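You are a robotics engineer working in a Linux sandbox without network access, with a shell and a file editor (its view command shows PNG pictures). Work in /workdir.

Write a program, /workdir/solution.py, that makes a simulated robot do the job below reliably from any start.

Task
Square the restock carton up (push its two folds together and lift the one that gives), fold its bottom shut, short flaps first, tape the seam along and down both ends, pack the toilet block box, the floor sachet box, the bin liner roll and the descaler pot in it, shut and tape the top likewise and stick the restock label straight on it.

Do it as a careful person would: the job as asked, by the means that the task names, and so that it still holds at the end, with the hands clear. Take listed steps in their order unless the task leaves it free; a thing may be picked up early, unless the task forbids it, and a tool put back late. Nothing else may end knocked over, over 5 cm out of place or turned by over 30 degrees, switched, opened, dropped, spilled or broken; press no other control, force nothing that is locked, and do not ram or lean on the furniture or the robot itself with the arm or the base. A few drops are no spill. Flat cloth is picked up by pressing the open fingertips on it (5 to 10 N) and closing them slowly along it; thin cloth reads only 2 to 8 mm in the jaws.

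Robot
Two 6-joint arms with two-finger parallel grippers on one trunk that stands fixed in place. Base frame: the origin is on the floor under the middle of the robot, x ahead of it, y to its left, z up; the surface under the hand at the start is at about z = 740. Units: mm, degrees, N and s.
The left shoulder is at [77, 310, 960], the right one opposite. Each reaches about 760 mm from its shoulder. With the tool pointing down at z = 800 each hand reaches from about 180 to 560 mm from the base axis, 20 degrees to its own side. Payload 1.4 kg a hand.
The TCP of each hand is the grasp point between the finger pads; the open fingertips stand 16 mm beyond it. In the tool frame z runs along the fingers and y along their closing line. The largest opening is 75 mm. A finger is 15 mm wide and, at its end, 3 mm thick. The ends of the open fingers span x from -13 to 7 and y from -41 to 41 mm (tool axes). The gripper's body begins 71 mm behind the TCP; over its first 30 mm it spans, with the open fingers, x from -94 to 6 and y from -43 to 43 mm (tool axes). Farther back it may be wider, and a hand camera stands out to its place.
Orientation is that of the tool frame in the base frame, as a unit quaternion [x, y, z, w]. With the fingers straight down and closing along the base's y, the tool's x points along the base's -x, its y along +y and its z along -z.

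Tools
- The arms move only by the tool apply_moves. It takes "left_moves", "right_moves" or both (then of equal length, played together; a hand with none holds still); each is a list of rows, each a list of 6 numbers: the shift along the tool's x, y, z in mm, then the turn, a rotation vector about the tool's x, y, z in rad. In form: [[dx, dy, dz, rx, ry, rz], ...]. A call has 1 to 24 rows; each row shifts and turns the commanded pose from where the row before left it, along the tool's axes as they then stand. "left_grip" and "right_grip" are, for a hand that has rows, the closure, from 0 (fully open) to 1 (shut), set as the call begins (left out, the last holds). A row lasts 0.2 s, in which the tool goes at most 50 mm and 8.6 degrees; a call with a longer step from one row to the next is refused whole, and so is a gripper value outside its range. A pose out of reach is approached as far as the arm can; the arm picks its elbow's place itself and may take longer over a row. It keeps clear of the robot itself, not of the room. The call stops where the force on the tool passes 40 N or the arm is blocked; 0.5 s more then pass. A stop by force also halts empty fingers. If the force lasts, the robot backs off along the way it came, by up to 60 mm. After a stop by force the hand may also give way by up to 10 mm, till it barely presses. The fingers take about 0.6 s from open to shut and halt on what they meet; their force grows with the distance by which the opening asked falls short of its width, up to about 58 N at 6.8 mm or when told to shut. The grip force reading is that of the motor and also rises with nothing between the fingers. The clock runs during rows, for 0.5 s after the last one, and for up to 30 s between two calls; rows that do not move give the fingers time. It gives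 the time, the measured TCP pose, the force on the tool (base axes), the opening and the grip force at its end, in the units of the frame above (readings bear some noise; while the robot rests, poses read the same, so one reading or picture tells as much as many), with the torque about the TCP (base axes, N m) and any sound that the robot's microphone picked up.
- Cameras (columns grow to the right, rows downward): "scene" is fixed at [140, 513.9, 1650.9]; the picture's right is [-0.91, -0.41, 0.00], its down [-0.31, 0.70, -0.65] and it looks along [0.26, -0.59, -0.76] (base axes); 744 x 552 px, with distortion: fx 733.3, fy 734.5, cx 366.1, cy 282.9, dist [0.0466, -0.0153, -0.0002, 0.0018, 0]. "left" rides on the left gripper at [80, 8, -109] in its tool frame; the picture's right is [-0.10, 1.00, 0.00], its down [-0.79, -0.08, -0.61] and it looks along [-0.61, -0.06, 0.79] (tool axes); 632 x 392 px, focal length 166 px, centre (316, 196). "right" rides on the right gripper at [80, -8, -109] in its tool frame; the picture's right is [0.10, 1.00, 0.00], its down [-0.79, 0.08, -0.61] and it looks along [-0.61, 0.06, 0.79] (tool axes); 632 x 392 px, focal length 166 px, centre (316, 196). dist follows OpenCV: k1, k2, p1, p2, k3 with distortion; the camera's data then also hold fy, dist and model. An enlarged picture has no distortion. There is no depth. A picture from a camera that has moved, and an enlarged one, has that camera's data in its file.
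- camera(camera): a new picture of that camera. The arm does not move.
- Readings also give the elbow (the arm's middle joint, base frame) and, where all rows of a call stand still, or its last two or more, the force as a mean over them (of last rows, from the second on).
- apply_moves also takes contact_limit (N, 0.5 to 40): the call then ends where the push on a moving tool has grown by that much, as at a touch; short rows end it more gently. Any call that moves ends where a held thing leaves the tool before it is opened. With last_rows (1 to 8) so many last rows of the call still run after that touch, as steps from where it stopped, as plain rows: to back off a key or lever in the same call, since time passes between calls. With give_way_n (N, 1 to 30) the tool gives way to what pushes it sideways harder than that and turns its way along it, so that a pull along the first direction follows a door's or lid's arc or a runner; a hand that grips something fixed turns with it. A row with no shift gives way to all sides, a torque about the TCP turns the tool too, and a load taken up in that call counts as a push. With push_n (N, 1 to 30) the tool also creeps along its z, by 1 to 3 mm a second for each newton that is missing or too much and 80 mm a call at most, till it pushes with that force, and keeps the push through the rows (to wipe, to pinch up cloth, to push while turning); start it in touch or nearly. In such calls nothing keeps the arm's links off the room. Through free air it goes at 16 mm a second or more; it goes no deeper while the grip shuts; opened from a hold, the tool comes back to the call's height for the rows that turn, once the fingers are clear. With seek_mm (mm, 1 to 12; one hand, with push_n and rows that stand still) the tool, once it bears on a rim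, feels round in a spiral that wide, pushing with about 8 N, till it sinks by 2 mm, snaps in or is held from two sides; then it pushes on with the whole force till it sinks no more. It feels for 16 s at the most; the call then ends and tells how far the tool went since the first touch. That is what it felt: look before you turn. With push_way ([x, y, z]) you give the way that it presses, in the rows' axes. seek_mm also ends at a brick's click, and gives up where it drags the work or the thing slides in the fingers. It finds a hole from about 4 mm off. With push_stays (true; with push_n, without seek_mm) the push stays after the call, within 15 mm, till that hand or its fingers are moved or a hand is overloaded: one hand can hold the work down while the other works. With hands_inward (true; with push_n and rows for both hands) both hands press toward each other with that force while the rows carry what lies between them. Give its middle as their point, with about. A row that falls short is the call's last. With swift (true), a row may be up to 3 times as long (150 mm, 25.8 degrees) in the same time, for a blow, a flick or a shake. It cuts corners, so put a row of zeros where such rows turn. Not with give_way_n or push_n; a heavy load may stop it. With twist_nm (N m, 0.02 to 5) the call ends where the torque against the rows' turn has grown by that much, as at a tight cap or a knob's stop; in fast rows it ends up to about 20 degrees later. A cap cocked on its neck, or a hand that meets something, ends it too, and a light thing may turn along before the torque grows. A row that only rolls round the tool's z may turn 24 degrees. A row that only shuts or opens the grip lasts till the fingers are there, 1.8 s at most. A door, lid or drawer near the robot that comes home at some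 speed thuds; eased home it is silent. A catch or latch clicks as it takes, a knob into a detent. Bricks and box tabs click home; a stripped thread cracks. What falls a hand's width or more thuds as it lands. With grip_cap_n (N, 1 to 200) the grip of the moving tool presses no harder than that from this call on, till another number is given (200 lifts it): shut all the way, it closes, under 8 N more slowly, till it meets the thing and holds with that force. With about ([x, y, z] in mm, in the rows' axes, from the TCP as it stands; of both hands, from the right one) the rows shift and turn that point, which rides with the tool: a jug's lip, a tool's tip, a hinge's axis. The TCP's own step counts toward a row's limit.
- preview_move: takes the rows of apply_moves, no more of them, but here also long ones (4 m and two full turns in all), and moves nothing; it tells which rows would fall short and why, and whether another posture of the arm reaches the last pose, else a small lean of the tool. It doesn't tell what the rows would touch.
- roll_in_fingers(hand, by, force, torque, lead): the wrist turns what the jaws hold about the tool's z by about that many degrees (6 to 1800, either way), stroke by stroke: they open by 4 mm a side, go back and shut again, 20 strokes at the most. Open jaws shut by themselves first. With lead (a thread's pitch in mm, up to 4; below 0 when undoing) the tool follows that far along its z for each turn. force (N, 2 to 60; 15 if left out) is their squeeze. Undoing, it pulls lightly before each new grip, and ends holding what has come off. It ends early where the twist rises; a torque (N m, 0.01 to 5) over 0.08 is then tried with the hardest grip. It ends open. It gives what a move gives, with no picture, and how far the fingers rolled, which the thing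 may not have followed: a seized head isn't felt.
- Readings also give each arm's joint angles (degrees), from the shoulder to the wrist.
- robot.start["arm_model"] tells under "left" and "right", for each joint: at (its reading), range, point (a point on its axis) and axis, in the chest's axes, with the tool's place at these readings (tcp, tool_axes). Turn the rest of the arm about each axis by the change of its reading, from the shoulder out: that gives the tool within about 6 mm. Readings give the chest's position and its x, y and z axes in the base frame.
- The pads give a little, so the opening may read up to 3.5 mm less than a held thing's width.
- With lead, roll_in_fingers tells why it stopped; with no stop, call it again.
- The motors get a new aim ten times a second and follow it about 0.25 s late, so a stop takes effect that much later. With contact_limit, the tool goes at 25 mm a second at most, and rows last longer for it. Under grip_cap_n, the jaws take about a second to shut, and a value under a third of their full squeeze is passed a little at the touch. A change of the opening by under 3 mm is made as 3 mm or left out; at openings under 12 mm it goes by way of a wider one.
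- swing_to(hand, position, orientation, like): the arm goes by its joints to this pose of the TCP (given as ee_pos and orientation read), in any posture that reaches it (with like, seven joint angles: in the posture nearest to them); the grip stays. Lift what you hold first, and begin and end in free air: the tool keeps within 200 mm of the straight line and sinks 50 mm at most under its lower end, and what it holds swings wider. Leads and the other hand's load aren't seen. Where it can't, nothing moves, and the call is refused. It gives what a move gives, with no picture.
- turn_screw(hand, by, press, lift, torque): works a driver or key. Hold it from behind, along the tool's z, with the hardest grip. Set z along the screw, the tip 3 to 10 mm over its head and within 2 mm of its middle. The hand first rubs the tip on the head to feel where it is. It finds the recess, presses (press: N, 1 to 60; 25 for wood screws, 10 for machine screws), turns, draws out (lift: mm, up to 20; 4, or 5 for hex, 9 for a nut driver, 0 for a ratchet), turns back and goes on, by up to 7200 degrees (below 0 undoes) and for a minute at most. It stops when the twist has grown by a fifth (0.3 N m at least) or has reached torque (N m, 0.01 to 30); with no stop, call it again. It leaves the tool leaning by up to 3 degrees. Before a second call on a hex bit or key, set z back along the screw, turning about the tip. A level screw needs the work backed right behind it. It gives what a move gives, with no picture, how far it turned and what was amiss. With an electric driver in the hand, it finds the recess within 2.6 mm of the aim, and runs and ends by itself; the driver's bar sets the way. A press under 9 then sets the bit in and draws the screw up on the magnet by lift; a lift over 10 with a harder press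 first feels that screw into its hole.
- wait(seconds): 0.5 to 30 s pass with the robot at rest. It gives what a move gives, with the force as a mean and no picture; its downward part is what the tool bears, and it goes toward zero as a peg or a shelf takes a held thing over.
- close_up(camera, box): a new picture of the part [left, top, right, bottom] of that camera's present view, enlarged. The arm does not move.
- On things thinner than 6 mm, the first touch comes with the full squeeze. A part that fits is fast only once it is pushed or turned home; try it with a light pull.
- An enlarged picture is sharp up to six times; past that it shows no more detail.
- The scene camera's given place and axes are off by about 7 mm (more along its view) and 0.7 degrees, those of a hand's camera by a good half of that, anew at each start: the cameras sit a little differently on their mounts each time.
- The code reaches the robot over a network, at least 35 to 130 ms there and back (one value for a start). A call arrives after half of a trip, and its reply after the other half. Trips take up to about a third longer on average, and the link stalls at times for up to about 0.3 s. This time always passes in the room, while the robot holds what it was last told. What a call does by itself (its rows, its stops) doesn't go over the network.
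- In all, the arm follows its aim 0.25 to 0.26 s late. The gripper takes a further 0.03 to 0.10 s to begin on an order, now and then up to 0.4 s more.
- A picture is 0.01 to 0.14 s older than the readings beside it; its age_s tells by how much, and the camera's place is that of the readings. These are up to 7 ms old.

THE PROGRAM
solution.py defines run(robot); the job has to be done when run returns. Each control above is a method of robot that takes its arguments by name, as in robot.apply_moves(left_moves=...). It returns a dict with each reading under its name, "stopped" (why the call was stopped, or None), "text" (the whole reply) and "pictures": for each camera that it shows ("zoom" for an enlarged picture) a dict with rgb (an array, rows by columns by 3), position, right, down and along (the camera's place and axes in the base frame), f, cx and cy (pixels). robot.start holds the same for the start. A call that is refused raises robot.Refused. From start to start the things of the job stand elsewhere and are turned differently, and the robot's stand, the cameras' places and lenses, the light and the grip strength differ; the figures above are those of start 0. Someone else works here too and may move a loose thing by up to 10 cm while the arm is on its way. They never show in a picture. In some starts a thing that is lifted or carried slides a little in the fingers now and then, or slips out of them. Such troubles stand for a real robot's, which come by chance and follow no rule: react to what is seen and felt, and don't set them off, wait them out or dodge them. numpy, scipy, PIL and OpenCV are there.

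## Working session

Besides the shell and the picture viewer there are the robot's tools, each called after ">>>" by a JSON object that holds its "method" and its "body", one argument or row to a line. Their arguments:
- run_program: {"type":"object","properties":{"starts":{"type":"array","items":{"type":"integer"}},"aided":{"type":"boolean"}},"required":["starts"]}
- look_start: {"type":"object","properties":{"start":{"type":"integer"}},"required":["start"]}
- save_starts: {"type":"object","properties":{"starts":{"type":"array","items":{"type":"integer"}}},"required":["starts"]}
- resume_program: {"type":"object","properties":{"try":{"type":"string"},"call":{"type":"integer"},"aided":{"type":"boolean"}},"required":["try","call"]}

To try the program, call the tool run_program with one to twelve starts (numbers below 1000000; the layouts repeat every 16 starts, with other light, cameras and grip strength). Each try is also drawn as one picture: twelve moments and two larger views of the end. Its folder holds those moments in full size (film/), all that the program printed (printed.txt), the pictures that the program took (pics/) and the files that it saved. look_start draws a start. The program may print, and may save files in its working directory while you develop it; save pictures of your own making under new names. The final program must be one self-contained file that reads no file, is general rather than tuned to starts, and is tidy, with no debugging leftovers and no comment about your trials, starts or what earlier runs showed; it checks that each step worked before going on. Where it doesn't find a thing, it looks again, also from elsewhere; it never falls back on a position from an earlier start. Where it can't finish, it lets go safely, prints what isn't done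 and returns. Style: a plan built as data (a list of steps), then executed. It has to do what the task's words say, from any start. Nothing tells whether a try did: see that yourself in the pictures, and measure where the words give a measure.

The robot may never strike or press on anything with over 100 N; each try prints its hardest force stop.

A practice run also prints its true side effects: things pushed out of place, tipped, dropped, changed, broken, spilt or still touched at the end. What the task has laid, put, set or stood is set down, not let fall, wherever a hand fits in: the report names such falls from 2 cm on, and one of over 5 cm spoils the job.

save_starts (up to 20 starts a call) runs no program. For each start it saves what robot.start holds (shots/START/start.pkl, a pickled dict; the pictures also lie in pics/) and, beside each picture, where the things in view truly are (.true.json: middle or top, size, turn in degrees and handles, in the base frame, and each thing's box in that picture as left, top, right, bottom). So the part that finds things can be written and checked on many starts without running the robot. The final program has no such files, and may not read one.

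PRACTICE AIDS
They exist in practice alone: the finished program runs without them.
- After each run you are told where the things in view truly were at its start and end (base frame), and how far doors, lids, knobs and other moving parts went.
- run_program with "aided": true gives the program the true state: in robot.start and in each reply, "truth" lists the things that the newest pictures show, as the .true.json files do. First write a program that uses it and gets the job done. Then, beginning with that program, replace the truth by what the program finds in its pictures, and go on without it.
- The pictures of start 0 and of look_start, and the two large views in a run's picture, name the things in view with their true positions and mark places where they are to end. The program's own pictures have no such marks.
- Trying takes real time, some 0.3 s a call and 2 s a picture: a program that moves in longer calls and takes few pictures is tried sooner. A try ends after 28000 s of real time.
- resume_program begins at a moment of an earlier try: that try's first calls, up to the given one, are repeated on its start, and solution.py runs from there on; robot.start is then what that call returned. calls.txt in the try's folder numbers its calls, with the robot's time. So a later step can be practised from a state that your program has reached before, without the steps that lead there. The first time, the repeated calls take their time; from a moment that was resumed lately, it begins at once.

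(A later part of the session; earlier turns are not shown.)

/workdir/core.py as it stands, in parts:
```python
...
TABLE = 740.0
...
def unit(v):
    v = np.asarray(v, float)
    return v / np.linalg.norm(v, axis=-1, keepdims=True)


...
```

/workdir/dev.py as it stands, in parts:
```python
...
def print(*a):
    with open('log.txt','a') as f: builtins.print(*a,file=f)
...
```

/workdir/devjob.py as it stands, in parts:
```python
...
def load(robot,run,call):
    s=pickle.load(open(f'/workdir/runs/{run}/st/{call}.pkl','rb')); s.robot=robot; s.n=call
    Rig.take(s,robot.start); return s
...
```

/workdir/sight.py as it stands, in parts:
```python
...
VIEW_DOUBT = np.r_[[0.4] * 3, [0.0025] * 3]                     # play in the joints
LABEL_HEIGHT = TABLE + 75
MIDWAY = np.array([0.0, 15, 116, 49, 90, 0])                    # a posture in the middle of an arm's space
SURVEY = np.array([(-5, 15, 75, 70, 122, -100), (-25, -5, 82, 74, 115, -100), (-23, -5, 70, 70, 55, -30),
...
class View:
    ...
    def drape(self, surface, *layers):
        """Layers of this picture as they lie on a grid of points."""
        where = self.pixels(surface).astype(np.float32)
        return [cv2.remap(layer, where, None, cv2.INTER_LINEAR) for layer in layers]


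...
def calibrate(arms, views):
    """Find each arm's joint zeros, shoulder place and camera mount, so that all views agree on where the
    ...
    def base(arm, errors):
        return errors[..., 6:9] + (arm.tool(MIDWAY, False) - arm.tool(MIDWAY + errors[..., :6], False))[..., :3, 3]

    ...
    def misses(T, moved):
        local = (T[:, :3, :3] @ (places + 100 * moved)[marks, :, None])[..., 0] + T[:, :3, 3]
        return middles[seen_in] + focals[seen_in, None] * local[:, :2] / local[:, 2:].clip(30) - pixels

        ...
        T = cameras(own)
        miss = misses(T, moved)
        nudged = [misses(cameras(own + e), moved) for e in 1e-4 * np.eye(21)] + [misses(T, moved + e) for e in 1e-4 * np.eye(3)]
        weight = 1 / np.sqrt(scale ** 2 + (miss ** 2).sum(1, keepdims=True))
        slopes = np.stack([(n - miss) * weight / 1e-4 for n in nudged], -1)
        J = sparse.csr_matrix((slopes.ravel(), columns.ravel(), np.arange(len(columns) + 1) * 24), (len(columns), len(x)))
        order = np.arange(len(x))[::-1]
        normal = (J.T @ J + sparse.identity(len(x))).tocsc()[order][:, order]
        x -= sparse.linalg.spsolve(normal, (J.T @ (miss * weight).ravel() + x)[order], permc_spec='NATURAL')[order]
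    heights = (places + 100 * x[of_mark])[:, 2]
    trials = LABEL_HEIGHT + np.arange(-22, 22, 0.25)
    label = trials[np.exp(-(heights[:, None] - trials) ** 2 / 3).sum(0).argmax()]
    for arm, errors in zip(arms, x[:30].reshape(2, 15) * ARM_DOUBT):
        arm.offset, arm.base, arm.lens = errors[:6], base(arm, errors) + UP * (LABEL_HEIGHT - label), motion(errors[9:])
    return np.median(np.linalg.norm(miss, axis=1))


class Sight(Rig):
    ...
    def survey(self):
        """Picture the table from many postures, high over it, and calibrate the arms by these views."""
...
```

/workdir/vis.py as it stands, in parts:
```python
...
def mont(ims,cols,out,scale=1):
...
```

>>> {"method": "run_program", "body": {
  "starts": [24,25,26,27,28,29,30,31],
  "aided": true
}}

```text
start 24: the program ran to its end; ended at 58 s after 48 calls; force stops 0; side effects: none; picture: runs/053_start24/film.png
truly, at the start (base frame, mm): toilet block box middle [419.0, 19.0, 760.0], turned 143.0 degrees; restock carton inside top [441.0, -170.0, 828.0], turned -97.0 degrees; floor sachet box middle [599.0, 65.0, 758.0], turned 126.0 degrees; bin liner roll middle [377.0, 199.0, 758.0], turned -83.0 degrees; descaler pot middle [454.0, 117.0, 760.0], turned -105.0 degrees; restock label middle [725.0, 60.0, 815.0], turned -61.0 degrees; restock carton front bottom flap middle [393.0, -164.0, 742.0], turned to 0.0 degrees (shut 90.0, open 0.0); restock carton left bottom flap middle [401.0, -130.0, 749.0], turned to 0.0 degrees (shut 90.0, open 0.0); restock carton back bottom flap middle [371.0, -333.0, 752.0], turned to 0.0 degrees (shut 90.0, open 0.0); restock carton left wall middle [490.0, -141.0, 749.0], turned to 2.0 degrees (shut 90.0, open 0.0); restock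 carton right bottom flap middle [371.0, -368.0, 745.0], turned to -0.0 degrees (shut 90.0, open 0.0); restock carton back wall middle [464.0, -344.0, 752.0], turned to 178.0 degrees (shut 90.0, open 0.0); restock carton right wall middle [460.0, -379.0, 745.0], turned to 2.0 degrees (shut 90.0, open 0.0); restock carton left top flap middle [579.0, -152.0, 749.0], turned to 0.0 degrees (shut 90.0, open 0.0); restock carton front top flap middle [579.0, -188.0, 742.0], turned to 0.0 degrees (shut 90.0, open 0.0); restock carton back top flap middle [557.0, -356.0, 752.0], turned to 0.0 degrees (shut 90.0, open 0.0)
truly, at the end (base frame, mm): toilet block box middle [419.0, 19.0, 760.0], turned 143.0 degrees; restock carton inside top [441.0, -170.0, 828.0], turned -97.0 degrees; floor sachet box middle [599.0, 65.0, 758.0], turned 126.0 degrees; bin liner roll middle [377.0, 199.0, 758.0], turned -83.0 degrees; descaler pot middle [454.0, 117.0, 760.0], turned -105.0 degrees; restock label middle [725.0, 60.0, 815.0], turned -61.0 degrees; restock carton left bottom flap middle [401.0, -130.0, 749.0], turned to 0.0 degrees (shut 90.0, open 0.0); restock carton front bottom flap middle [393.0, -164.0, 742.0], turned to 0.0 degrees (shut 90.0, open 0.0); restock carton left wall middle [490.0, -141.0, 749.0], turned to 2.0 degrees (shut 90.0, open 0.0); restock carton back bottom flap middle [371.0, -333.0, 752.0], turned to 0.0 degrees (shut 90.0, open 0.0); restock carton right bottom flap middle [371.0, -368.0, 745.0], turned to -0.0 degrees (shut 90.0, open 0.0); restock carton back wall middle [464.0, -344.0, 752.0], turned to 178.0 degrees (shut 90.0, open 0.0); restock carton left top flap middle [579.0, -152.0, 749.0], turned to 0.0 degrees (shut 90.0, open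 0.0); restock carton front top flap middle [579.0, -188.0, 742.0], turned to 0.0 degrees (shut 90.0, open 0.0); restock carton right wall middle [460.0, -379.0, 745.0], turned to 2.0 degrees (shut 90.0, open 0.0); restock carton back top flap middle [557.0, -356.0, 752.0], turned to 0.0 degrees (shut 90.0, open 0.0)
truly, parts that move: restock carton front bottom flap turns from 90 (shut) to 0 (open) degrees: 0 at the start, 0 to 0 on the way, 0 at the end; restock carton left bottom flap turns from 90 (shut) to 0 (open) degrees: 0 at the start, 0 to 0 on the way, 0 at the end; restock carton back bottom flap turns from 90 (shut) to 0 (open) degrees: 0 at the start, 0 to 0 on the way, 0 at the end; restock carton left wall turns from 90 (shut) to 0 (open) degrees: 2 at the start, 2 to 2 on the way, 2 at the end; restock carton right bottom flap turns from 90 (shut) to 0 (open) degrees: -0 at the start, -0 to -0 on the way, -0 at the end; restock carton back wall turns from 90 (shut) to 0 (open) degrees: 178 at the start, 178 to 178 on the way, 178 at the end; restock carton right wall turns from 90 (shut) to 0 (open) degrees: 2 at the start, 2 to 2 on the way, 2 at the end; restock carton left top flap turns from 90 (shut) to 0 (open) degrees: 0 at the start, 0 to 0 on the way, 0 at the end

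start 25: the program ran to its end; ended at 58 s after 48 calls; force stops 0; side effects: none; picture: runs/053_start25/film.png
truly, at the start (base frame, mm): restock carton middle [520.0, -235.0, 742.0], turned -90.0 degrees; toilet block box middle [388.0, -42.0, 760.0], turned -91.0 degrees; restock carton inside top [475.0, -235.0, 828.0], turned -90.0 degrees; floor sachet box middle [515.0, -21.0, 758.0], turned 132.0 degrees; bin liner roll middle [508.0, 161.0, 758.0], turned -145.0 degrees; descaler pot middle [609.0, 25.0, 760.0], turned 66.0 degrees; restock label middle [695.0, 15.0, 815.0], turned -90.0 degrees; restock carton left bottom flap middle [430.0, -200.0, 749.0], turned to 0.0 degrees (shut 90.0, open 0.0); restock carton front bottom flap middle [426.0, -235.0, 742.0], turned to 0.0 degrees (shut 90.0, open 0.0); restock carton left wall middle [520.0, -200.0, 749.0], turned to 2.0 degrees (shut 90.0, open 0.0); restock carton back bottom flap middle [426.0, -405.0, 752.0], turned to 0.0 degrees (shut 90.0, open 0.0); restock carton back wall middle [520.0, -405.0, 752.0], turned to 178.0 degrees (shut 90.0, open 0.0); restock carton left top flap middle [610.0, -200.0, 749.0], turned to 0.0 degrees (shut 90.0, open 0.0); restock carton front top flap middle [614.0, -235.0, 742.0], turned to 0.0 degrees (shut 90.0, open 0.0); restock carton back top flap middle [614.0, -405.0, 752.0], turned to 0.0 degrees (shut 90.0, open 0.0)
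truly, at the end (base frame, mm): restock carton middle [520.0, -235.0, 742.0], turned -90.0 degrees; toilet block box middle [388.0, -42.0, 760.0], turned -91.0 degrees; restock carton inside top [475.0, -235.0, 828.0], turned -90.0 degrees; floor sachet box middle [515.0, -21.0, 758.0], turned 132.0 degrees; bin liner roll middle [508.0, 161.0, 758.0], turned -145.0 degrees; descaler pot middle [609.0, 25.0, 760.0], turned 66.0 degrees; restock label middle [695.0, 15.0, 815.0], turned -90.0 degrees; restock carton left bottom flap middle [430.0, -200.0, 749.0], turned to 0.0 degrees (shut 90.0, open 0.0); restock carton front bottom flap middle [426.0, -235.0, 742.0], turned to 0.0 degrees (shut 90.0, open 0.0); restock carton left wall middle [520.0, -200.0, 749.0], turned to 2.0 degrees (shut 90.0, open 0.0); restock carton back bottom flap middle [426.0, -405.0, 752.0], turned to 0.0 degrees (shut 90.0, open 0.0); restock carton left top flap middle [610.0, -200.0, 749.0], turned to 0.0 degrees (shut 90.0, open 0.0); restock carton front top flap middle [614.0, -235.0, 742.0], turned to 0.0 degrees (shut 90.0, open 0.0); restock carton back wall middle [520.0, -405.0, 752.0], turned to 178.0 degrees (shut 90.0, open 0.0)
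truly, parts that move: restock carton left bottom flap turns from 90 (shut) to 0 (open) degrees: 0 at the start, 0 to 0 on the way, 0 at the end; restock carton front bottom flap turns from 90 (shut) to 0 (open) degrees: 0 at the start, 0 to 0 on the way, 0 at the end; restock carton left wall turns from 90 (shut) to 0 (open) degrees: 2 at the start, 2 to 2 on the way, 2 at the end; restock carton back bottom flap turns from 90 (shut) to 0 (open) degrees: 0 at the start, 0 to 0 on the way, 0 at the end; restock carton back wall turns from 90 (shut) to 0 (open) degrees: 178 at the start, 178 to 178 on the way, 178 at the end; restock carton left top flap turns from 90 (shut) to 0 (open) degrees: 0 at the start, 0 to 0 on the way, 0 at the end; restock carton front top flap turns from 90 (shut) to 0 (open) degrees: 0 at the start, 0 to 0 on the way, 0 at the end; restock carton back top flap turns from 90 (shut) to 0 (open) degrees: 0 at the start, 0 to 0 on the way, 0 at the end

start 26: the program ran to its end; ended at 59 s after 48 calls; force stops 0; side effects: none; picture: runs/053_start26/film.png
truly, at the start (base frame, mm): restock carton middle [452.0, -285.0, 742.0], turned -73.0 degrees; toilet block box middle [355.0, -53.0, 760.0], turned -99.0 degrees; restock carton inside top [409.0, -299.0, 828.0], turned -73.0 degrees; floor sachet box middle [501.0, 1.0, 758.0], turned 21.0 degrees; bin liner roll middle [421.0, 129.0, 758.0], turned 30.0 degrees; descaler pot middle [617.0, 158.0, 760.0], turned 140.0 degrees; restock label middle [647.0, -44.0, 815.0], turned -64.0 degrees; restock carton left bottom flap middle [356.0, -279.0, 749.0], turned to 0.0 degrees (shut 90.0, open 0.0); restock carton front bottom flap middle [362.0, -313.0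, 742.0], turned to 0.0 degrees (shut 90.0, open 0.0); restock carton left wall middle [441.0, -252.0, 749.0], turned to 2.0 degrees (shut 90.0, open 0.0); restock carton left top flap middle [527.0, -225.0, 749.0], turned to 0.0 degrees (shut 90.0, open 0.0); restock carton front top flap middle [541.0, -257.0, 742.0], turned to 0.0 degrees (shut 90.0, open 0.0); restock carton back bottom flap middle [413.0, -476.0, 752.0], turned to 0.0 degrees (shut 90.0, open 0.0); restock carton back wall middle [502.0, -448.0, 752.0], turned to 178.0 degrees (shut 90.0, open 0.0); restock carton right bottom flap middle [427.0, -508.0, 745.0], turned to -0.0 degrees (shut 90.0, open 0.0); restock carton right wall middle [513.0, -481.0, 745.0], turned to 2.0 degrees (shut 90.0, open 0.0)
truly, at the end (base frame, mm): restock carton middle [452.0, -285.0, 742.0], turned -73.0 degrees; toilet block box middle [355.0, -53.0, 760.0], turned -99.0 degrees; restock carton inside top [409.0, -299.0, 828.0], turned -73.0 degrees; floor sachet box middle [501.0, 1.0, 758.0], turned 21.0 degrees; bin liner roll middle [421.0, 129.0, 758.0], turned 30.0 degrees; descaler pot middle [617.0, 158.0, 760.0], turned 140.0 degrees; restock label middle [647.0, -44.0, 815.0], turned -64.0 degrees; restock carton left bottom flap middle [356.0, -279.0, 749.0], turned to 0.0 degrees (shut 90.0, open 0.0); restock carton left wall middle [441.0, -252.0, 749.0], turned to 2.0 degrees (shut 90.0, open 0.0); restock carton front bottom flap middle [362.0, -313.0, 742.0], turned to 0.0 degrees (shut 90.0, open 0.0); restock carton left top flap middle [527.0, -225.0, 749.0], turned to 0.0 degrees (shut 90.0, open 0.0); restock carton front top flap middle [541.0, -257.0, 742.0], turned to 0.0 degrees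 (shut 90.0, open 0.0); restock carton back bottom flap middle [413.0, -476.0, 752.0], turned to 0.0 degrees (shut 90.0, open 0.0); label feeder middle [670.0, -33.0, 777.0], turned -64.0 degrees; restock carton back wall middle [502.0, -448.0, 752.0], turned to 178.0 degrees (shut 90.0, open 0.0)
truly, parts that move: restock carton left bottom flap turns from 90 (shut) to 0 (open) degrees: 0 at the start, 0 to 0 on the way, 0 at the end; restock carton front bottom flap turns from 90 (shut) to 0 (open) degrees: 0 at the start, 0 to 0 on the way, 0 at the end; restock carton left wall turns from 90 (shut) to 0 (open) degrees: 2 at the start, 2 to 2 on the way, 2 at the end; restock carton left top flap turns from 90 (shut) to 0 (open) degrees: 0 at the start, 0 to 0 on the way, 0 at the end; restock carton front top flap turns from 90 (shut) to 0 (open) degrees: 0 at the start, 0 to 0 on the way, 0 at the end; restock carton back bottom flap turns from 90 (shut) to 0 (open) degrees: 0 at the start, 0 to 0 on the way, 0 at the end; restock carton back wall turns from 90 (shut) to 0 (open) degrees: 178 at the start, 178 to 178 on the way, 178 at the end; restock carton right bottom flap turns from 90 (shut) to 0 (open) degrees: -0 at the start, -0 to -0 on the way, -0 at the end

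start 27: the program ran to its end; ended at 58 s after 48 calls; force stops 0; side effects: none; picture: runs/053_start27/film.png
truly, at the start (base frame, mm): restock carton middle [510.0, -186.0, 742.0], turned -88.0 degrees; toilet block box middle [410.0, 25.0, 760.0], turned -13.0 degrees; restock carton inside top [465.0, -188.0, 828.0], turned -88.0 degrees; floor sachet box middle [549.0, 75.0, 758.0], turned 25.0 degrees; bin liner roll middle [408.0, 142.0, 758.0], turned 35.0 degrees; descaler pot middle [518.0, 255.0, 760.0], turned -44.0 degrees; restock label middle [749.0, 39.0, 815.0], turned -60.0 degrees; restock carton left bottom flap middle [418.0, -155.0, 749.0], turned to 0.0 degrees (shut 90.0, open 0.0); restock carton front bottom flap middle [416.0, -190.0, 742.0], turned to 0.0 degrees (shut 90.0, open 0.0); restock carton left wall middle [508.0, -151.0, 749.0], turned to 2.0 degrees (shut 90.0, open 0.0); restock carton back bottom flap middle [423.0, -360.0, 752.0], turned to 0.0 degrees (shut 90.0, open 0.0); restock carton right bottom flap middle [428.0, -395.0, 745.0], turned to -0.0 degrees (shut 90.0, open 0.0); restock carton back wall middle [517.0, -356.0, 752.0], turned to 178.0 degrees (shut 90.0, open 0.0); restock carton left top flap middle [598.0, -147.0, 749.0], turned to 0.0 degrees (shut 90.0, open 0.0); restock carton front top flap middle [604.0, -182.0, 742.0], turned to 0.0 degrees (shut 90.0, open 0.0); tip board middle [40.0, 715.0, 749.0], turned 0.0 degrees
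truly, at the end (base frame, mm): restock carton middle [510.0, -186.0, 742.0], turned -88.0 degrees; toilet block box middle [410.0, 25.0, 760.0], turned -13.0 degrees; restock carton inside top [465.0, -188.0, 828.0], turned -88.0 degrees; floor sachet box middle [549.0, 75.0, 758.0], turned 25.0 degrees; bin liner roll middle [408.0, 142.0, 758.0], turned 35.0 degrees; descaler pot middle [518.0, 255.0, 760.0], turned -44.0 degrees; restock label middle [749.0, 39.0, 815.0], turned -60.0 degrees; restock carton left bottom flap middle [418.0, -155.0, 749.0], turned to 0.0 degrees (shut 90.0, open 0.0); restock carton front bottom flap middle [416.0, -190.0, 742.0], turned to 0.0 degrees (shut 90.0, open 0.0); restock carton left wall middle [508.0, -151.0, 749.0], turned to 2.0 degrees (shut 90.0, open 0.0); restock carton back bottom flap middle [423.0, -360.0, 752.0], turned to 0.0 degrees (shut 90.0, open 0.0); restock carton left top flap middle [598.0, -147.0, 749.0], turned to 0.0 degrees (shut 90.0, open 0.0); restock carton right bottom flap middle [428.0, -395.0, 745.0], turned to -0.0 degrees (shut 90.0, open 0.0); restock carton front top flap middle [604.0, -182.0, 742.0], turned to 0.0 degrees (shut 90.0, open 0.0); restock carton back wall middle [517.0, -356.0, 752.0], turned to 178.0 degrees (shut 90.0, open 0.0); restock carton right wall middle [518.0, -391.0, 745.0], turned to 2.0 degrees (shut 90.0, open 0.0)
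truly, parts that move: restock carton left bottom flap turns from 90 (shut) to 0 (open) degrees: 0 at the start, 0 to 0 on the way, 0 at the end; restock carton front bottom flap turns from 90 (shut) to 0 (open) degrees: 0 at the start, 0 to 0 on the way, 0 at the end; restock carton left wall turns from 90 (shut) to 0 (open) degrees: 2 at the start, 2 to 2 on the way, 2 at the end; restock carton back bottom flap turns from 90 (shut) to 0 (open) degrees: 0 at the start, 0 to 0 on the way, 0 at the end; restock carton right bottom flap turns from 90 (shut) to 0 (open) degrees: -0 at the start, -0 to -0 on the way, -0 at the end; restock carton back wall turns from 90 (shut) to 0 (open) degrees: 178 at the start, 178 to 178 on the way, 178 at the end; restock carton left top flap turns from 90 (shut) to 0 (open) degrees: 0 at the start, 0 to 0 on the way, 0 at the end; restock carton front top flap turns from 90 (shut) to 0 (open) degrees: 0 at the start, 0 to 0 on the way, 0 at the end

start 28: the program ran to its end; ended at 56 s after 48 calls; force stops 0; side effects: none; picture: runs/053_start28/film.png
truly, at the start (base frame, mm): restock carton middle [470.0, -235.0, 742.0], turned -90.0 degrees; toilet block box middle [375.0, -35.0, 760.0], turned -2.0 degrees; restock carton inside top [425.0, -235.0, 828.0], turned -90.0 degrees; floor sachet box middle [507.0, -65.0, 758.0], turned 15.0 degrees; bin liner roll middle [332.0, 86.0, 758.0], turned 68.0 degrees; descaler pot middle [549.0, 46.0, 760.0], turned 6.0 degrees; restock label middle [645.0, 15.0, 815.0], turned -90.0 degrees; restock carton front bottom flap middle [376.0, -235.0, 742.0], turned to 0.0 degrees (shut 90.0, open 0.0); restock carton left bottom flap middle [380.0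, -200.0, 749.0], turned to 0.0 degrees (shut 90.0, open 0.0); restock carton back bottom flap middle [376.0, -405.0, 752.0], turned to 0.0 degrees (shut 90.0, open 0.0); restock carton left wall middle [470.0, -200.0, 749.0], turned to 2.0 degrees (shut 90.0, open 0.0); restock carton back wall middle [470.0, -405.0, 752.0], turned to 178.0 degrees (shut 90.0, open 0.0); restock carton front top flap middle [564.0, -235.0, 742.0], turned to 0.0 degrees (shut 90.0, open 0.0); restock carton left top flap middle [560.0, -200.0, 749.0], turned to 0.0 degrees (shut 90.0, open 0.0); restock carton back top flap middle [564.0, -405.0, 752.0], turned to 0.0 degrees (shut 90.0, open 0.0)
truly, at the end (base frame, mm): restock carton middle [470.0, -235.0, 742.0], turned -90.0 degrees; toilet block box middle [375.0, -35.0, 760.0], turned -2.0 degrees; restock carton inside top [425.0, -235.0, 828.0], turned -90.0 degrees; floor sachet box middle [507.0, -65.0, 758.0], turned 15.0 degrees; bin liner roll middle [332.0, 86.0, 758.0], turned 68.0 degrees; descaler pot middle [549.0, 46.0, 760.0], turned 6.0 degrees; restock label middle [645.0, 15.0, 815.0], turned -90.0 degrees; restock carton left bottom flap middle [380.0, -200.0, 749.0], turned to 0.0 degrees (shut 90.0, open 0.0); restock carton front bottom flap middle [376.0, -235.0, 742.0], turned to 0.0 degrees (shut 90.0, open 0.0); restock carton left wall middle [470.0, -200.0, 749.0], turned to 2.0 degrees (shut 90.0, open 0.0); restock carton left top flap middle [560.0, -200.0, 749.0], turned to 0.0 degrees (shut 90.0, open 0.0); restock carton back bottom flap middle [376.0, -405.0, 752.0], turned to 0.0 degrees (shut 90.0, open 0.0); restock carton front top flap middle [564.0, -235.0, 742.0], turned to 0.0 degrees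 (shut 90.0, open 0.0); restock carton back wall middle [470.0, -405.0, 752.0], turned to 178.0 degrees (shut 90.0, open 0.0); label feeder middle [671.0, 15.0, 777.0], turned -90.0 degrees
truly, parts that move: restock carton front bottom flap turns from 90 (shut) to 0 (open) degrees: 0 at the start, 0 to 0 on the way, 0 at the end; restock carton left bottom flap turns from 90 (shut) to 0 (open) degrees: 0 at the start, 0 to 0 on the way, 0 at the end; restock carton back bottom flap turns from 90 (shut) to 0 (open) degrees: 0 at the start, 0 to 0 on the way, 0 at the end; restock carton left wall turns from 90 (shut) to 0 (open) degrees: 2 at the start, 2 to 2 on the way, 2 at the end; restock carton back wall turns from 90 (shut) to 0 (open) degrees: 178 at the start, 178 to 178 on the way, 178 at the end; restock carton front top flap turns from 90 (shut) to 0 (open) degrees: 0 at the start, 0 to 0 on the way, 0 at the end; restock carton left top flap turns from 90 (shut) to 0 (open) degrees: 0 at the start, 0 to 0 on the way, 0 at the end; restock carton back top flap turns from 90 (shut) to 0 (open) degrees: 0 at the start, 0 to 0 on the way, 0 at the end

start 29: the program ran to its end; ended at 57 s after 48 calls; force stops 0; side effects: none; picture: runs/053_start29/film.png
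truly, at the start (base frame, mm): toilet block box middle [413.0, 52.0, 760.0], turned -89.0 degrees; restock carton inside top [425.0, -135.0, 828.0], turned -90.0 degrees; floor sachet box middle [512.0, 168.0, 758.0], turned -58.0 degrees; bin liner roll middle [341.0, 87.0, 758.0], turned -95.0 degrees; descaler pot middle [394.0, 235.0, 760.0], turned 109.0 degrees; restock label middle [645.0, 115.0, 815.0], turned -90.0 degrees; restock carton left bottom flap middle [380.0, -100.0, 749.0], turned to 0.0 degrees (shut 90.0, open 0.0); restock carton front bottom flap middle [376.0, -135.0, 742.0], turned to 0.0 degrees (shut 90.0, open 0.0); restock carton left wall middle [470.0, -100.0, 749.0], turned to 2.0 degrees (shut 90.0, open 0.0); restock carton back bottom flap middle [376.0, -305.0, 752.0], turned to 0.0 degrees (shut 90.0, open 0.0); restock carton right bottom flap middle [380.0, -340.0, 745.0], turned to -0.0 degrees (shut 90.0, open 0.0); restock carton back wall middle [470.0, -305.0, 752.0], turned to 178.0 degrees (shut 90.0, open 0.0); restock carton left top flap middle [560.0, -100.0, 749.0], turned to 0.0 degrees (shut 90.0, open 0.0); restock carton front top flap middle [564.0, -135.0, 742.0], turned to 0.0 degrees (shut 90.0, open 0.0); restock carton right wall middle [470.0, -340.0, 745.0], turned to 2.0 degrees (shut 90.0, open 0.0); restock carton back top flap middle [564.0, -305.0, 752.0], turned to 0.0 degrees (shut 90.0, open 0.0)
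truly, at the end (base frame, mm): toilet block box middle [413.0, 52.0, 760.0], turned -89.0 degrees; restock carton inside top [425.0, -135.0, 828.0], turned -90.0 degrees; floor sachet box middle [512.0, 168.0, 758.0], turned -58.0 degrees; bin liner roll middle [341.0, 87.0, 758.0], turned -95.0 degrees; descaler pot middle [394.0, 235.0, 760.0], turned 109.0 degrees; restock label middle [645.0, 115.0, 815.0], turned -90.0 degrees; restock carton left bottom flap middle [380.0, -100.0, 749.0], turned to 0.0 degrees (shut 90.0, open 0.0); restock carton front bottom flap middle [376.0, -135.0, 742.0], turned to 0.0 degrees (shut 90.0, open 0.0); restock carton left wall middle [470.0, -100.0, 749.0], turned to 2.0 degrees (shut 90.0, open 0.0); restock carton back bottom flap middle [376.0, -305.0, 752.0], turned to 0.0 degrees (shut 90.0, open 0.0); restock carton right bottom flap middle [380.0, -340.0, 745.0], turned to -0.0 degrees (shut 90.0, open 0.0); restock carton back wall middle [470.0, -305.0, 752.0], turned to 178.0 degrees (shut 90.0, open 0.0); restock carton left top flap middle [560.0, -100.0, 749.0], turned to 0.0 degrees (shut 90.0, open 0.0); restock carton front top flap middle [564.0, -135.0, 742.0], turned to 0.0 degrees (shut 90.0, open 0.0); restock carton right wall middle [470.0, -340.0, 745.0], turned to 2.0 degrees (shut 90.0, open 0.0); restock carton back top flap middle [564.0, -305.0, 752.0], turned to 0.0 degrees (shut 90.0, open 0.0)
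truly, parts that move: restock carton left bottom flap turns from 90 (shut) to 0 (open) degrees: 0 at the start, 0 to 0 on the way, 0 at the end; restock carton front bottom flap turns from 90 (shut) to 0 (open) degrees: 0 at the start, 0 to 0 on the way, 0 at the end; restock carton left wall turns from 90 (shut) to 0 (open) degrees: 2 at the start, 2 to 2 on the way, 2 at the end; restock carton back bottom flap turns from 90 (shut) to 0 (open) degrees: 0 at the start, 0 to 0 on the way, 0 at the end; restock carton right bottom flap turns from 90 (shut) to 0 (open) degrees: -0 at the start, -0 to -0 on the way, -0 at the end; restock carton back wall turns from 90 (shut) to 0 (open) degrees: 178 at the start, 178 to 178 on the way, 178 at the end; restock carton left top flap turns from 90 (shut) to 0 (open) degrees: 0 at the start, 0 to 0 on the way, 0 at the end; restock carton front top flap turns from 90 (shut) to 0 (open) degrees: 0 at the start, 0 to 0 on the way, 0 at the end

start 30: the program ran to its end; ended at 56 s after 48 calls; force stops 0; side effects: none; picture: runs/053_start30/film.png
truly, at the start (base frame, mm): restock carton middle [373.0, -67.0, 742.0], turned -66.0 degrees; toilet block box middle [300.0, 134.0, 760.0], turned -165.0 degrees; restock carton inside top [332.0, -85.0, 828.0], turned -66.0 degrees; floor sachet box middle [419.0, 158.0, 758.0], turned -141.0 degrees; bin liner roll middle [518.0, 317.0, 758.0], turned 11.0 degrees; descaler pot middle [269.0, 247.0, 760.0], turned -105.0 degrees; restock label middle [583.0, 125.0, 815.0], turned -106.0 degrees; restock carton left bottom flap middle [277.0, -71.0, 749.0], turned to 0.0 degrees (shut 90.0, open 0.0); restock carton front bottom flap middle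 [287.0, -105.0, 742.0], turned to 0.0 degrees (shut 90.0, open 0.0); restock carton left wall middle [359.0, -35.0, 749.0], turned to 2.0 degrees (shut 90.0, open 0.0); restock carton left top flap middle [441.0, 2.0, 749.0], turned to 0.0 degrees (shut 90.0, open 0.0); restock carton front top flap middle [459.0, -29.0, 742.0], turned to 0.0 degrees (shut 90.0, open 0.0); restock carton back bottom flap middle [356.0, -260.0, 752.0], turned to 0.0 degrees (shut 90.0, open 0.0); restock carton back wall middle [442.0, -222.0, 752.0], turned to 178.0 degrees (shut 90.0, open 0.0); restock carton right bottom flap middle [374.0, -291.0, 745.0], turned to -0.0 degrees (shut 90.0, open 0.0); restock carton right wall middle [456.0, -254.0, 745.0], turned to 2.0 degrees (shut 90.0, open 0.0)
truly, at the end (base frame, mm): restock carton middle [373.0, -67.0, 742.0], turned -66.0 degrees; toilet block box middle [300.0, 134.0, 760.0], turned -165.0 degrees; restock carton inside top [332.0, -85.0, 828.0], turned -66.0 degrees; floor sachet box middle [419.0, 158.0, 758.0], turned -141.0 degrees; bin liner roll middle [518.0, 317.0, 758.0], turned 11.0 degrees; descaler pot middle [269.0, 247.0, 760.0], turned -105.0 degrees; restock label middle [583.0, 125.0, 815.0], turned -106.0 degrees; restock carton left bottom flap middle [277.0, -71.0, 749.0], turned to 0.0 degrees (shut 90.0, open 0.0); restock carton front bottom flap middle [287.0, -105.0, 742.0], turned to 0.0 degrees (shut 90.0, open 0.0); restock carton left wall middle [359.0, -35.0, 749.0], turned to 2.0 degrees (shut 90.0, open 0.0); restock carton back bottom flap middle [356.0, -260.0, 752.0], turned to 0.0 degrees (shut 90.0, open 0.0); restock carton back wall middle [442.0, -222.0, 752.0], turned to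 178.0 degrees (shut 90.0, open 0.0); restock carton left top flap middle [441.0, 2.0, 749.0], turned to 0.0 degrees (shut 90.0, open 0.0); restock carton right bottom flap middle [374.0, -291.0, 745.0], turned to -0.0 degrees (shut 90.0, open 0.0); restock carton front top flap middle [459.0, -29.0, 742.0], turned to 0.0 degrees (shut 90.0, open 0.0); restock carton right wall middle [456.0, -254.0, 745.0], turned to 2.0 degrees (shut 90.0, open 0.0)
truly, parts that move: restock carton left bottom flap turns from 90 (shut) to 0 (open) degrees: 0 at the start, 0 to 0 on the way, 0 at the end; restock carton front bottom flap turns from 90 (shut) to 0 (open) degrees: 0 at the start, 0 to 0 on the way, 0 at the end; restock carton left wall turns from 90 (shut) to 0 (open) degrees: 2 at the start, 2 to 2 on the way, 2 at the end; restock carton left top flap turns from 90 (shut) to 0 (open) degrees: 0 at the start, 0 to 0 on the way, 0 at the end; restock carton front top flap turns from 90 (shut) to 0 (open) degrees: 0 at the start, 0 to 0 on the way, 0 at the end; restock carton back bottom flap turns from 90 (shut) to 0 (open) degrees: 0 at the start, 0 to 0 on the way, 0 at the end; restock carton back wall turns from 90 (shut) to 0 (open) degrees: 178 at the start, 178 to 178 on the way, 178 at the end; restock carton right bottom flap turns from 90 (shut) to 0 (open) degrees: -0 at the start, -0 to -0 on the way, -0 at the end

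start 31: the program ran to its end; ended at 58 s after 48 calls; force stops 0; side effects: none; picture: runs/053_start31/film.png
truly, at the start (base frame, mm): restock carton middle [503.0, -111.0, 742.0], turned -97.0 degrees; toilet block box middle [321.0, 54.0, 760.0], turned -54.0 degrees; restock carton inside top [459.0, -106.0, 828.0], turned -97.0 degrees; floor sachet box middle [338.0, 255.0, 758.0], turned -12.0 degrees; bin liner roll middle [325.0, 160.0, 758.0], turned -13.0 degrees; descaler pot middle [446.0, 122.0, 760.0], turned -168.0 degrees; restock label middle [634.0, 104.0, 815.0], turned -73.0 degrees; restock carton back bottom flap middle [388.0, -268.0, 752.0], turned to 0.0 degrees (shut 90.0, open 0.0); restock carton front bottom flap middle [410.0, -99.0, 742.0], turned to 0.0 degrees (shut 90.0, open 0.0); restock carton left bottom flap middle [419.0, -65.0, 749.0], turned to 0.0 degrees (shut 90.0, open 0.0); restock carton right bottom flap middle [388.0, -303.0, 745.0], turned to -0.0 degrees (shut 90.0, open 0.0); restock carton back wall middle [481.0, -280.0, 752.0], turned to 178.0 degrees (shut 90.0, open 0.0); restock carton left wall middle [508.0, -77.0, 749.0], turned to 2.0 degrees (shut 90.0, open 0.0); restock carton right wall middle [477.0, -315.0, 745.0], turned to 2.0 degrees (shut 90.0, open 0.0); restock carton back top flap middle [574.0, -292.0, 752.0], turned to 0.0 degrees (shut 90.0, open 0.0); restock carton front top flap middle [596.0, -124.0, 742.0], turned to 0.0 degrees (shut 90.0, open 0.0)
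truly, at the end (base frame, mm): restock carton middle [503.0, -111.0, 742.0], turned -97.0 degrees; toilet block box middle [321.0, 54.0, 760.0], turned -54.0 degrees; restock carton inside top [459.0, -106.0, 828.0], turned -97.0 degrees; floor sachet box middle [338.0, 255.0, 758.0], turned -12.0 degrees; bin liner roll middle [325.0, 160.0, 758.0], turned -13.0 degrees; descaler pot middle [446.0, 122.0, 760.0], turned -168.0 degrees; restock label middle [634.0, 104.0, 815.0], turned -73.0 degrees; restock carton front bottom flap middle [410.0, -99.0, 742.0], turned to 0.0 degrees (shut 90.0, open 0.0); restock carton left bottom flap middle [419.0, -65.0, 749.0], turned to 0.0 degrees (shut 90.0, open 0.0); restock carton back bottom flap middle [388.0, -268.0, 752.0], turned to 0.0 degrees (shut 90.0, open 0.0); restock carton right bottom flap middle [388.0, -303.0, 745.0], turned to -0.0 degrees (shut 90.0, open 0.0); restock carton left wall middle [508.0, -77.0, 749.0], turned to 2.0 degrees (shut 90.0, open 0.0); restock carton back wall middle [481.0, -280.0, 752.0], turned to 178.0 degrees (shut 90.0, open 0.0); restock carton right wall middle [477.0, -315.0, 745.0], turned to 2.0 degrees (shut 90.0, open 0.0); restock carton left top flap middle [597.0, -88.0, 749.0], turned to 0.0 degrees (shut 90.0, open 0.0); restock carton front top flap middle [596.0, -124.0, 742.0], turned to 0.0 degrees (shut 90.0, open 0.0)
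truly, parts that move: restock carton back bottom flap turns from 90 (shut) to 0 (open) degrees: 0 at the start, 0 to 0 on the way, 0 at the end; restock carton front bottom flap turns from 90 (shut) to 0 (open) degrees: 0 at the start, 0 to 0 on the way, 0 at the end; restock carton left bottom flap turns from 90 (shut) to 0 (open) degrees: 0 at the start, 0 to 0 on the way, 0 at the end; restock carton right bottom flap turns from 90 (shut) to 0 (open) degrees: -0 at the start, -0 to -0 on the way, -0 at the end; restock carton back wall turns from 90 (shut) to 0 (open) degrees: 178 at the start, 178 to 178 on the way, 178 at the end; restock carton left wall turns from 90 (shut) to 0 (open) degrees: 2 at the start, 2 to 2 on the way, 2 at the end; restock carton right wall turns from 90 (shut) to 0 (open) degrees: 2 at the start, 2 to 2 on the way, 2 at the end; restock carton back top flap turns from 90 (shut) to 0 (open) degrees: 0 at the start, 0 to 0 on the way, 0 at the end
```

```bash
cd /workdir
mkdir -p sv; cat > c4.py <<'E'
import pickle,glob,sys
from devjob import *
for L in map(int,sys.argv[1:]):
    arms,views,T=pickle.load(open(glob.glob(f'runs/05[23]_start{16+L}/survey.pkl')[0],'rb'))
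    m=calibrate(arms,views); pickle.dump((arms,views,T),open(f'sv/{L}.pkl','wb'))
    g=T['red tape gun'][-1]; e=T.get('carton leaflet',[None])[-1]
    print(L,round(m,2),*[a.offset for a in arms],*[a.base[2].round(1) for a in arms],'gun',g['handles'][0][:2],g['yaw'],'easel',e and (e['centre'][:2],e['yaw']),[n for n in T if np.ptp([t['centre'] for t in T[n]],axis=0).max()>3])
E
python3 c4.py 0 1 2 3 4 5 6 7 > v/o1 & python3 c4.py 8 9 10 11 12 13 14 15 > v/o2; wait; cat v/o1 v/o2
```

```text
Traceback (most recent call last):
  File "/workdir/c4.py", line 7, in <module>
    print(L,round(m,2),*[a.offset for a in arms],*[a.base[2].round(1) for a in arms],'gun',g['handles'][0][:2],g['yaw'],'easel',e and (e['centre'][:2],e['yaw']),[n for n in T if np.ptp([t['centre'] for t in T[n]],axis=0).max()>3])
                                                                                                                                                                                          ~^^^^^^^^^^
KeyError: 'centre'
Traceback (most recent call last):
  File "/workdir/c4.py", line 7, in <module>
    print(L,round(m,2),*[a.offset for a in arms],*[a.base[2].round(1) for a in arms],'gun',g['handles'][0][:2],g['yaw'],'easel',e and (e['centre'][:2],e['yaw']),[n for n in T if np.ptp([t['centre'] for t in T[n]],axis=0).max()>3])
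                                                                                                                                                                                          ~^^^^^^^^^^
KeyError: 'centre'
```

```bash
cd /workdir && sed -i "s/\[n for n in T if np.ptp/[n for n in T if 'centre' in T[n][0] and np.ptp/" c4.py; export OMP_NUM_THREADS=1 OPENBLAS_NUM_THREADS=1; time (python3 c4.py 0 1 2 3 4 5 6 7 > v/o1 & python3 c4.py 8 9 10 11 12 13 14 15 > v/o2; wait); cat v/o1 v/o2
```

```text
0 0.26 [ 0.3  0.4  0.2  2.  -2.  -4. ] [-0.8  0.2 -0.1 -5.3  0.4 -2.3] 1.3 5.1 gun [360.0, -604.0] 10.0 easel None []
1 0.26 [ 2.3  0.2  0.6  4.  -1.3  1.9] [-2.3  0.4 -0.3  4.2 -1.5 -1.1] 33.8 30.6 gun [498.0, -514.0] 10.0 easel None []
2 0.26 [-0.2  0.9 -0.4 -0.  -0.5 -1.7] [ 0.1  0.9 -0.  -1.  -1.1  3.3] 5.8 7.1 gun [353.0, -550.0] -1.0 easel ([696.0, -142.0], -95.0) []
3 0.24 [-0.2  0.5  0.2  1.   0.7  1.3] [ 0.7  0.6  0.1 -1.7  1.4 -2. ] 4.7 7.3 gun [382.0, -556.0] 26.0 easel ([703.0, -139.0], -92.0) []
4 0.25 [ 2.7  0.7  0.4 -0.2 -0.6  0.5] [-3.6  0.6  0.9 -0.8 -2.8  1.3] 8.8 10.5 gun [407.0, -647.0] 14.0 easel None []
5 0.25 [-0.8  0.1 -0.1 -0.3 -1.1  2.1] [ 0.8  0.1  0.1  0.   0.4 -1.3] 1.3 2.1 gun [77.0, -516.0] -47.0 easel ([493.0, -480.0], -135.0) []
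6 0.23 [ 5.3 -0.1 -0.1  1.5  2.6  2.6] [-4.9 -0.3  0.1  0.1 -1.9 -0.7] -3.3 -4.5 gun [494.0, -543.0] -2.0 easel None []
7 0.25 [ 0.3  0.5 -0.1  0.2 -2.1  0.6] [-1.1  0.6  0.   2.1 -0.9 -0.5] 2.9 4.8 gun [410.0, -504.0] 10.0 easel None []
8 0.27 [ 2.2  0.5  0.1 -0.2  0.2  0.5] [-2.1  0.7  0.3  2.7 -0.4 -1.4] 5.4 5.5 gun [429.0, -584.0] 13.0 easel None []
9 0.25 [ 4.5 -0.2  0.6  2.7 -0.1  0.1] [-4.   0.   0.4 -4.6  0.2 -6.2] -3.5 -0.1 gun [460.0, -705.0] 10.0 easel None []
10 0.24 [ 1.6  0.3  0.3  2.1 -2.4 -0.7] [-2.4  0.7 -0.   0.3 -1.6 -4.9] 1.0 5.7 gun [382.0, -662.0] -1.0 easel None []
11 0.26 [ 3.3  0.7 -0.  -0.4  1.7  0.4] [-3.1  0.8  0.2 -0.8 -1.4 -5.5] 9.6 9.9 gun [500.0, -668.0] -1.0 easel None []
12 0.25 [ 3.1  0.2  0.5  1.  -0.5  2.1] [-2.9 -0.1  0.8 -4.8  0.8 -2.7] 2.2 4.8 gun [410.0, -704.0] 10.0 easel None []
13 0.25 [ 2.5  0.1  0.3  4.8 -1.4 -1. ] [-2.7 -0.1  0.6 -0.2  0.5 -3.3] -1.7 3.3 gun [410.0, -604.0] 10.0 easel None []
14 0.26 [ 0.4  0.2  0.3 -3.9 -0.1  2.1] [-1.1  0.9  0.1  1.1 -2.7  1.8] 7.2 6.4 gun [357.0, -530.0] 32.0 easel ([724.0, -260.0], -88.0) []
15 0.29 [ 1.6  0.4  0.3  2.1  2.1 -0.9] [-1.  -0.   0.1 -5.8 -0.3  2.6] 3.3 3.3 gun [428.0, -617.0] 4.0 easel None []
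real	1m1.267s
user	1m48.282s
sys	0m10.688s
```

```bash
cd /workdir && python3 - <<'E'
s=open('sight.py').read()
s=s.replace("(places + 100 * moved)","(places + 500 * moved)").replace("(places + 100 * x[of_mark])","(places + 500 * x[of_mark])")
s=s.replace("(J.T @ (miss * weight).ravel() + x)[order]","(J.T @ (miss * weight).ravel() + x * (np.arange(len(x)) < of_mark.min()))[order]")
s=s.replace("""    for arm, errors in zip(arms, x[:30]""","""    if DEV: print(len(places),label-815,np.round(np.sort(np.exp(-(heights[:, None] - trials[::12]) ** 2 / 3).sum(0))[-4:]),x[30:of_mark.min()].reshape(-1,6).std(0).round(2),end=' ')
    for arm, errors in zip(arms, x[:30]""").replace("LABEL_HEIGHT = TABLE","DEV = 1\nLABEL_HEIGHT = TABLE")
open('sight.py','w').write(s)
E
sed -i "s/,'gun',g.*$/)/" c4.py
export OMP_NUM_THREADS=1 OPENBLAS_NUM_THREADS=1; time (python3 c4.py 0 1 2 3 4 5 6 7 > v/o1 & python3 c4.py 8 9 10 11 12 13 14 15 > v/o2; wait); cat v/o1 v/o2
```

```text
1122 -1.5 [ 17.  27.  50. 147.] [0.4 0.5 0.5 0.7 1.  0.8] 0 0.25 [-0.   0.4  0.1  2.1 -2.  -4.1] [-0.4  0.3 -0.2 -5.3  0.4 -2.2] 1.7 5.7
875 -4.5 [11. 15. 28. 45.] [0.5 0.5 0.5 0.9 1.  0.7] 1 0.25 [ 0.1  0.5  0.5  4.1 -1.3  1.9] [-0.3  0.8 -0.3  4.2 -1.5 -1.1] 4.6 2.5
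1560 -1.75 [ 47.  49.  91. 190.] [0.5 0.6 0.6 0.8 0.8 1. ] 2 0.26 [ 0.   0.7 -0.4 -0.  -0.5 -1.7] [-0.1  0.7  0.  -1.  -1.1  3.2] 4.0 5.3
1434 -1.75 [ 42.  43.  76. 194.] [0.6 0.6 0.6 0.7 0.9 1. ] 3 0.23 [0.5 0.3 0.3 1.  0.8 1.3] [ 0.   0.4  0.1 -1.8  1.4 -2. ] 2.9 5.3
1178 -6.5 [ 20.  27.  55. 126.] [0.5 0.6 0.4 0.8 0.8 0.8] 4 0.25 [-0.1  0.9  0.3 -0.2 -0.5  0.5] [-0.8  0.8  0.8 -0.8 -2.8  1.4] 11.1 13.1
987 -0.25 [ 14.  20.  49. 119.] [0.4 0.5 0.5 0.8 0.7 0.9] 5 0.24 [-0.1  0.  -0.1 -0.3 -1.1  2.2] [ 0.1  0.1  0.1  0.1  0.5 -1.4] 0.0 1.1
1442 -0.75 [ 14.  35.  41. 151.] [0.5 0.6 0.6 0.8 0.8 0.9] 6 0.23 [ 0.9  0.1 -0.1  1.5  2.6  2.6] [-0.6  0.1 -0.   0.1 -1.9 -0.7] 0.4 0.2
1088 -3.5 [ 17.  31.  41. 161.] [0.4 0.4 0.5 0.8 0.8 0.8] 7 0.25 [-0.5  0.6 -0.2  0.2 -2.1  0.5] [-0.2  0.7  0.   2.1 -0.9 -0.5] 4.0 6.3
1141 -5.0 [20. 22. 63. 92.] [0.4 0.5 0.5 0.8 0.8 0.8] 8 0.26 [ 0.2  0.6  0.1 -0.2  0.2  0.5] [-0.1  0.9  0.2  2.7 -0.5 -1.4] 7.4 7.6
1009 -0.5 [ 13.  21.  46. 142.] [0.4 0.5 0.4 0.9 0.9 0.9] 9 0.24 [0.4 0.1 0.5 2.8 0.  0. ] [-0.1  0.4  0.1 -4.5  0.1 -6.1] 1.1 4.1
1063 -4.25 [ 17.  28.  44. 166.] [0.3 0.4 0.4 1.  0.8 0.8] 10 0.24 [-0.6  0.5  0.2  2.2 -2.4 -0.8] [-0.2  0.9 -0.1  0.4 -1.6 -4.9] 4.0 8.7
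1383 -7.25 [ 31.  34.  45. 120.] [0.4 0.5 0.5 0.9 0.9 0.8] 11 0.26 [ 0.4  0.8 -0.  -0.4  1.7  0.4] [-0.2  0.9  0.2 -0.8 -1.4 -5.5] 11.6 12.0
1086 -2.0 [ 17.  30.  76. 125.] [0.3 0.5 0.4 0.8 0.9 0.8] 12 0.25 [ 0.   0.4  0.5  1.  -0.4  2. ] [ 0.1  0.2  0.6 -4.8  0.8 -2.6] 4.8 7.1
1235 -3.5 [ 13.  29.  62. 167.] [0.4 0.5 0.6 0.9 1.1 0.8] 13 0.25 [-0.1  0.3  0.3  4.9 -1.3 -1.1] [-0.2  0.2  0.5 -0.2  0.5 -3.2] 0.7 6.1
1200 -2.25 [ 20.  29.  85. 129.] [0.4 0.4 0.5 0.9 0.9 0.9] 14 0.26 [-0.1  0.2  0.3 -3.9 -0.1  2.1] [-0.6  0.8  0.2  1.  -2.7  1.8] 6.2 5.4
905 -1.0 [ 22.  26.  28. 120.] [0.5 0.6 0.5 0.8 0.8 1. ] 15 0.29 [ 0.8  0.4  0.2  2.1  2.1 -0.9] [-0.2 -0.1  0.1 -5.8 -0.3  2.6] 2.7 2.9
real	1m1.017s
user	1m47.329s
sys	0m12.257s
```

```bash
cd /workdir && cat > p1.py <<'E'
import pickle,sys,warnings
warnings.simplefilter('ignore')
from devjob import *
from vis import mont
ims=[]
for L in (0,3,5,6,10,13):
    arms,views,T=pickle.load(open(f'sv/{L}.pkl','rb'))
    x,y=np.mgrid[860:0:-2., 480:-860:-2.]; S=np.dstack([x,y,0*x+776])
    st=[]
    for v in views:
        im,m=v.drape(S,v.rgb,v.open); steep=unit(v.T[:3,3]-S)[...,2]
        st.append(np.where(((m>0)&(steep>.4))[...,None],im.astype(np.float32),np.nan))
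    st=np.array(st); med=np.nanmedian(st,0)
    sel=(slice(130,260),slice(80,240))
    print(L,[np.nanmedian(st[k::2][:,sel[0],sel[1]].reshape(-1,3),0) for k in (0,1)],np.round([np.nanmedian(s[sel]/med[sel]) for s in st],2).tolist())
    ims.append(np.nan_to_num(med).astype(np.uint8))
mont(ims,3,'v/a.png',1)
E
python3 p1.py
```

```text
0 [array([136., 106.,  70.], dtype=float32), array([118.,  94.,  64.], dtype=float32)] [nan, nan, nan, nan, 1.149999976158142, 0.9599999785423279, 1.159999966621399, 0.8999999761581421, 0.9399999976158142, 0.8700000047683716, 1.059999942779541, 0.9200000166893005, 1.0800000429153442, 1.0099999904632568, 1.0099999904632568, 0.9100000262260437, 1.0099999904632568, 0.8700000047683716, 1.0399999618530273, 1.1699999570846558, 1.0099999904632568, 1.0, 1.1100000143051147, 0.9900000095367432]
3 [array([137., 106.,  69.], dtype=float32), array([144., 111.,  72.], dtype=float32)] [0.6100000143051147, nan, nan, nan, 1.100000023841858, 1.0399999618530273, 1.0499999523162842, 1.0, 1.0, 0.949999988079071, 1.0, 1.0299999713897705, 1.0, 1.1100000143051147, 0.8999999761581421, 1.0299999713897705, 0.9800000190734863, 0.8700000047683716, 0.9800000190734863, 1.0099999904632568, 1.0, 1.0399999618530273, 0.9900000095367432, 0.949999988079071]
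5 [array([145., 113.,  78.], dtype=float32), array([146., 120.,  84.], dtype=float32)] [0.5, nan, nan, nan, 0.9800000190734863, 1.0299999713897705, 1.0, 1.0199999809265137, 1.0199999809265137, 1.0700000524520874, 0.9800000190734863, 1.159999966621399, 0.9399999976158142, 1.0, 1.0199999809265137, 1.059999942779541, 0.9700000286102295, 1.0299999713897705, 0.9900000095367432, 0.9900000095367432, 0.949999988079071, 0.9900000095367432, 0.9599999785423279, 1.0399999618530273]
6 [array([184., 150., 104.], dtype=float32), array([166., 135.,  93.], dtype=float32)] [1.4900000095367432, nan, nan, nan, 1.0800000429153442, 1.0, 1.0499999523162842, 1.0, 1.0099999904632568, 0.8799999952316284, 1.059999942779541, 0.9200000166893005, 1.1399999856948853, 0.9300000071525574, 1.0199999809265137, 0.9200000166893005, 0.8299999833106995, 0.8999999761581421, 1.100000023841858, 0.9100000262260437, 1.0, 0.949999988079071, 1.190000057220459, 0.9300000071525574]
10 [array([159., 118.,  74.], dtype=float32), array([140., 117.,  79.], dtype=float32)] [0.699999988079071, nan, nan, nan, 0.9900000095367432, 0.9900000095367432, 1.0199999809265137, 1.0099999904632568, 0.9700000286102295, 0.8999999761581421, 1.0099999904632568, 1.0, 0.9399999976158142, 1.0800000429153442, 0.9800000190734863, 0.949999988079071, 0.9100000262260437, 0.8999999761581421, 1.0199999809265137, 1.059999942779541, 1.0700000524520874, 0.9900000095367432, 1.0700000524520874, 1.0199999809265137]
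13 [array([176., 128.,  81.], dtype=float32), array([155., 123.,  82.], dtype=float32)] [0.41999998688697815, nan, nan, nan, 1.0499999523162842, 0.9800000190734863, 1.0, 1.0099999904632568, 1.0499999523162842, 0.9399999976158142, 1.0099999904632568, 0.9300000071525574, 1.1100000143051147, 1.0499999523162842, 0.949999988079071, 0.9300000071525574, 0.9300000071525574, 0.8799999952316284, 1.0099999904632568, 1.0099999904632568, 1.0700000524520874, 0.9700000286102295, 1.100000023841858, 0.9399999976158142]
```

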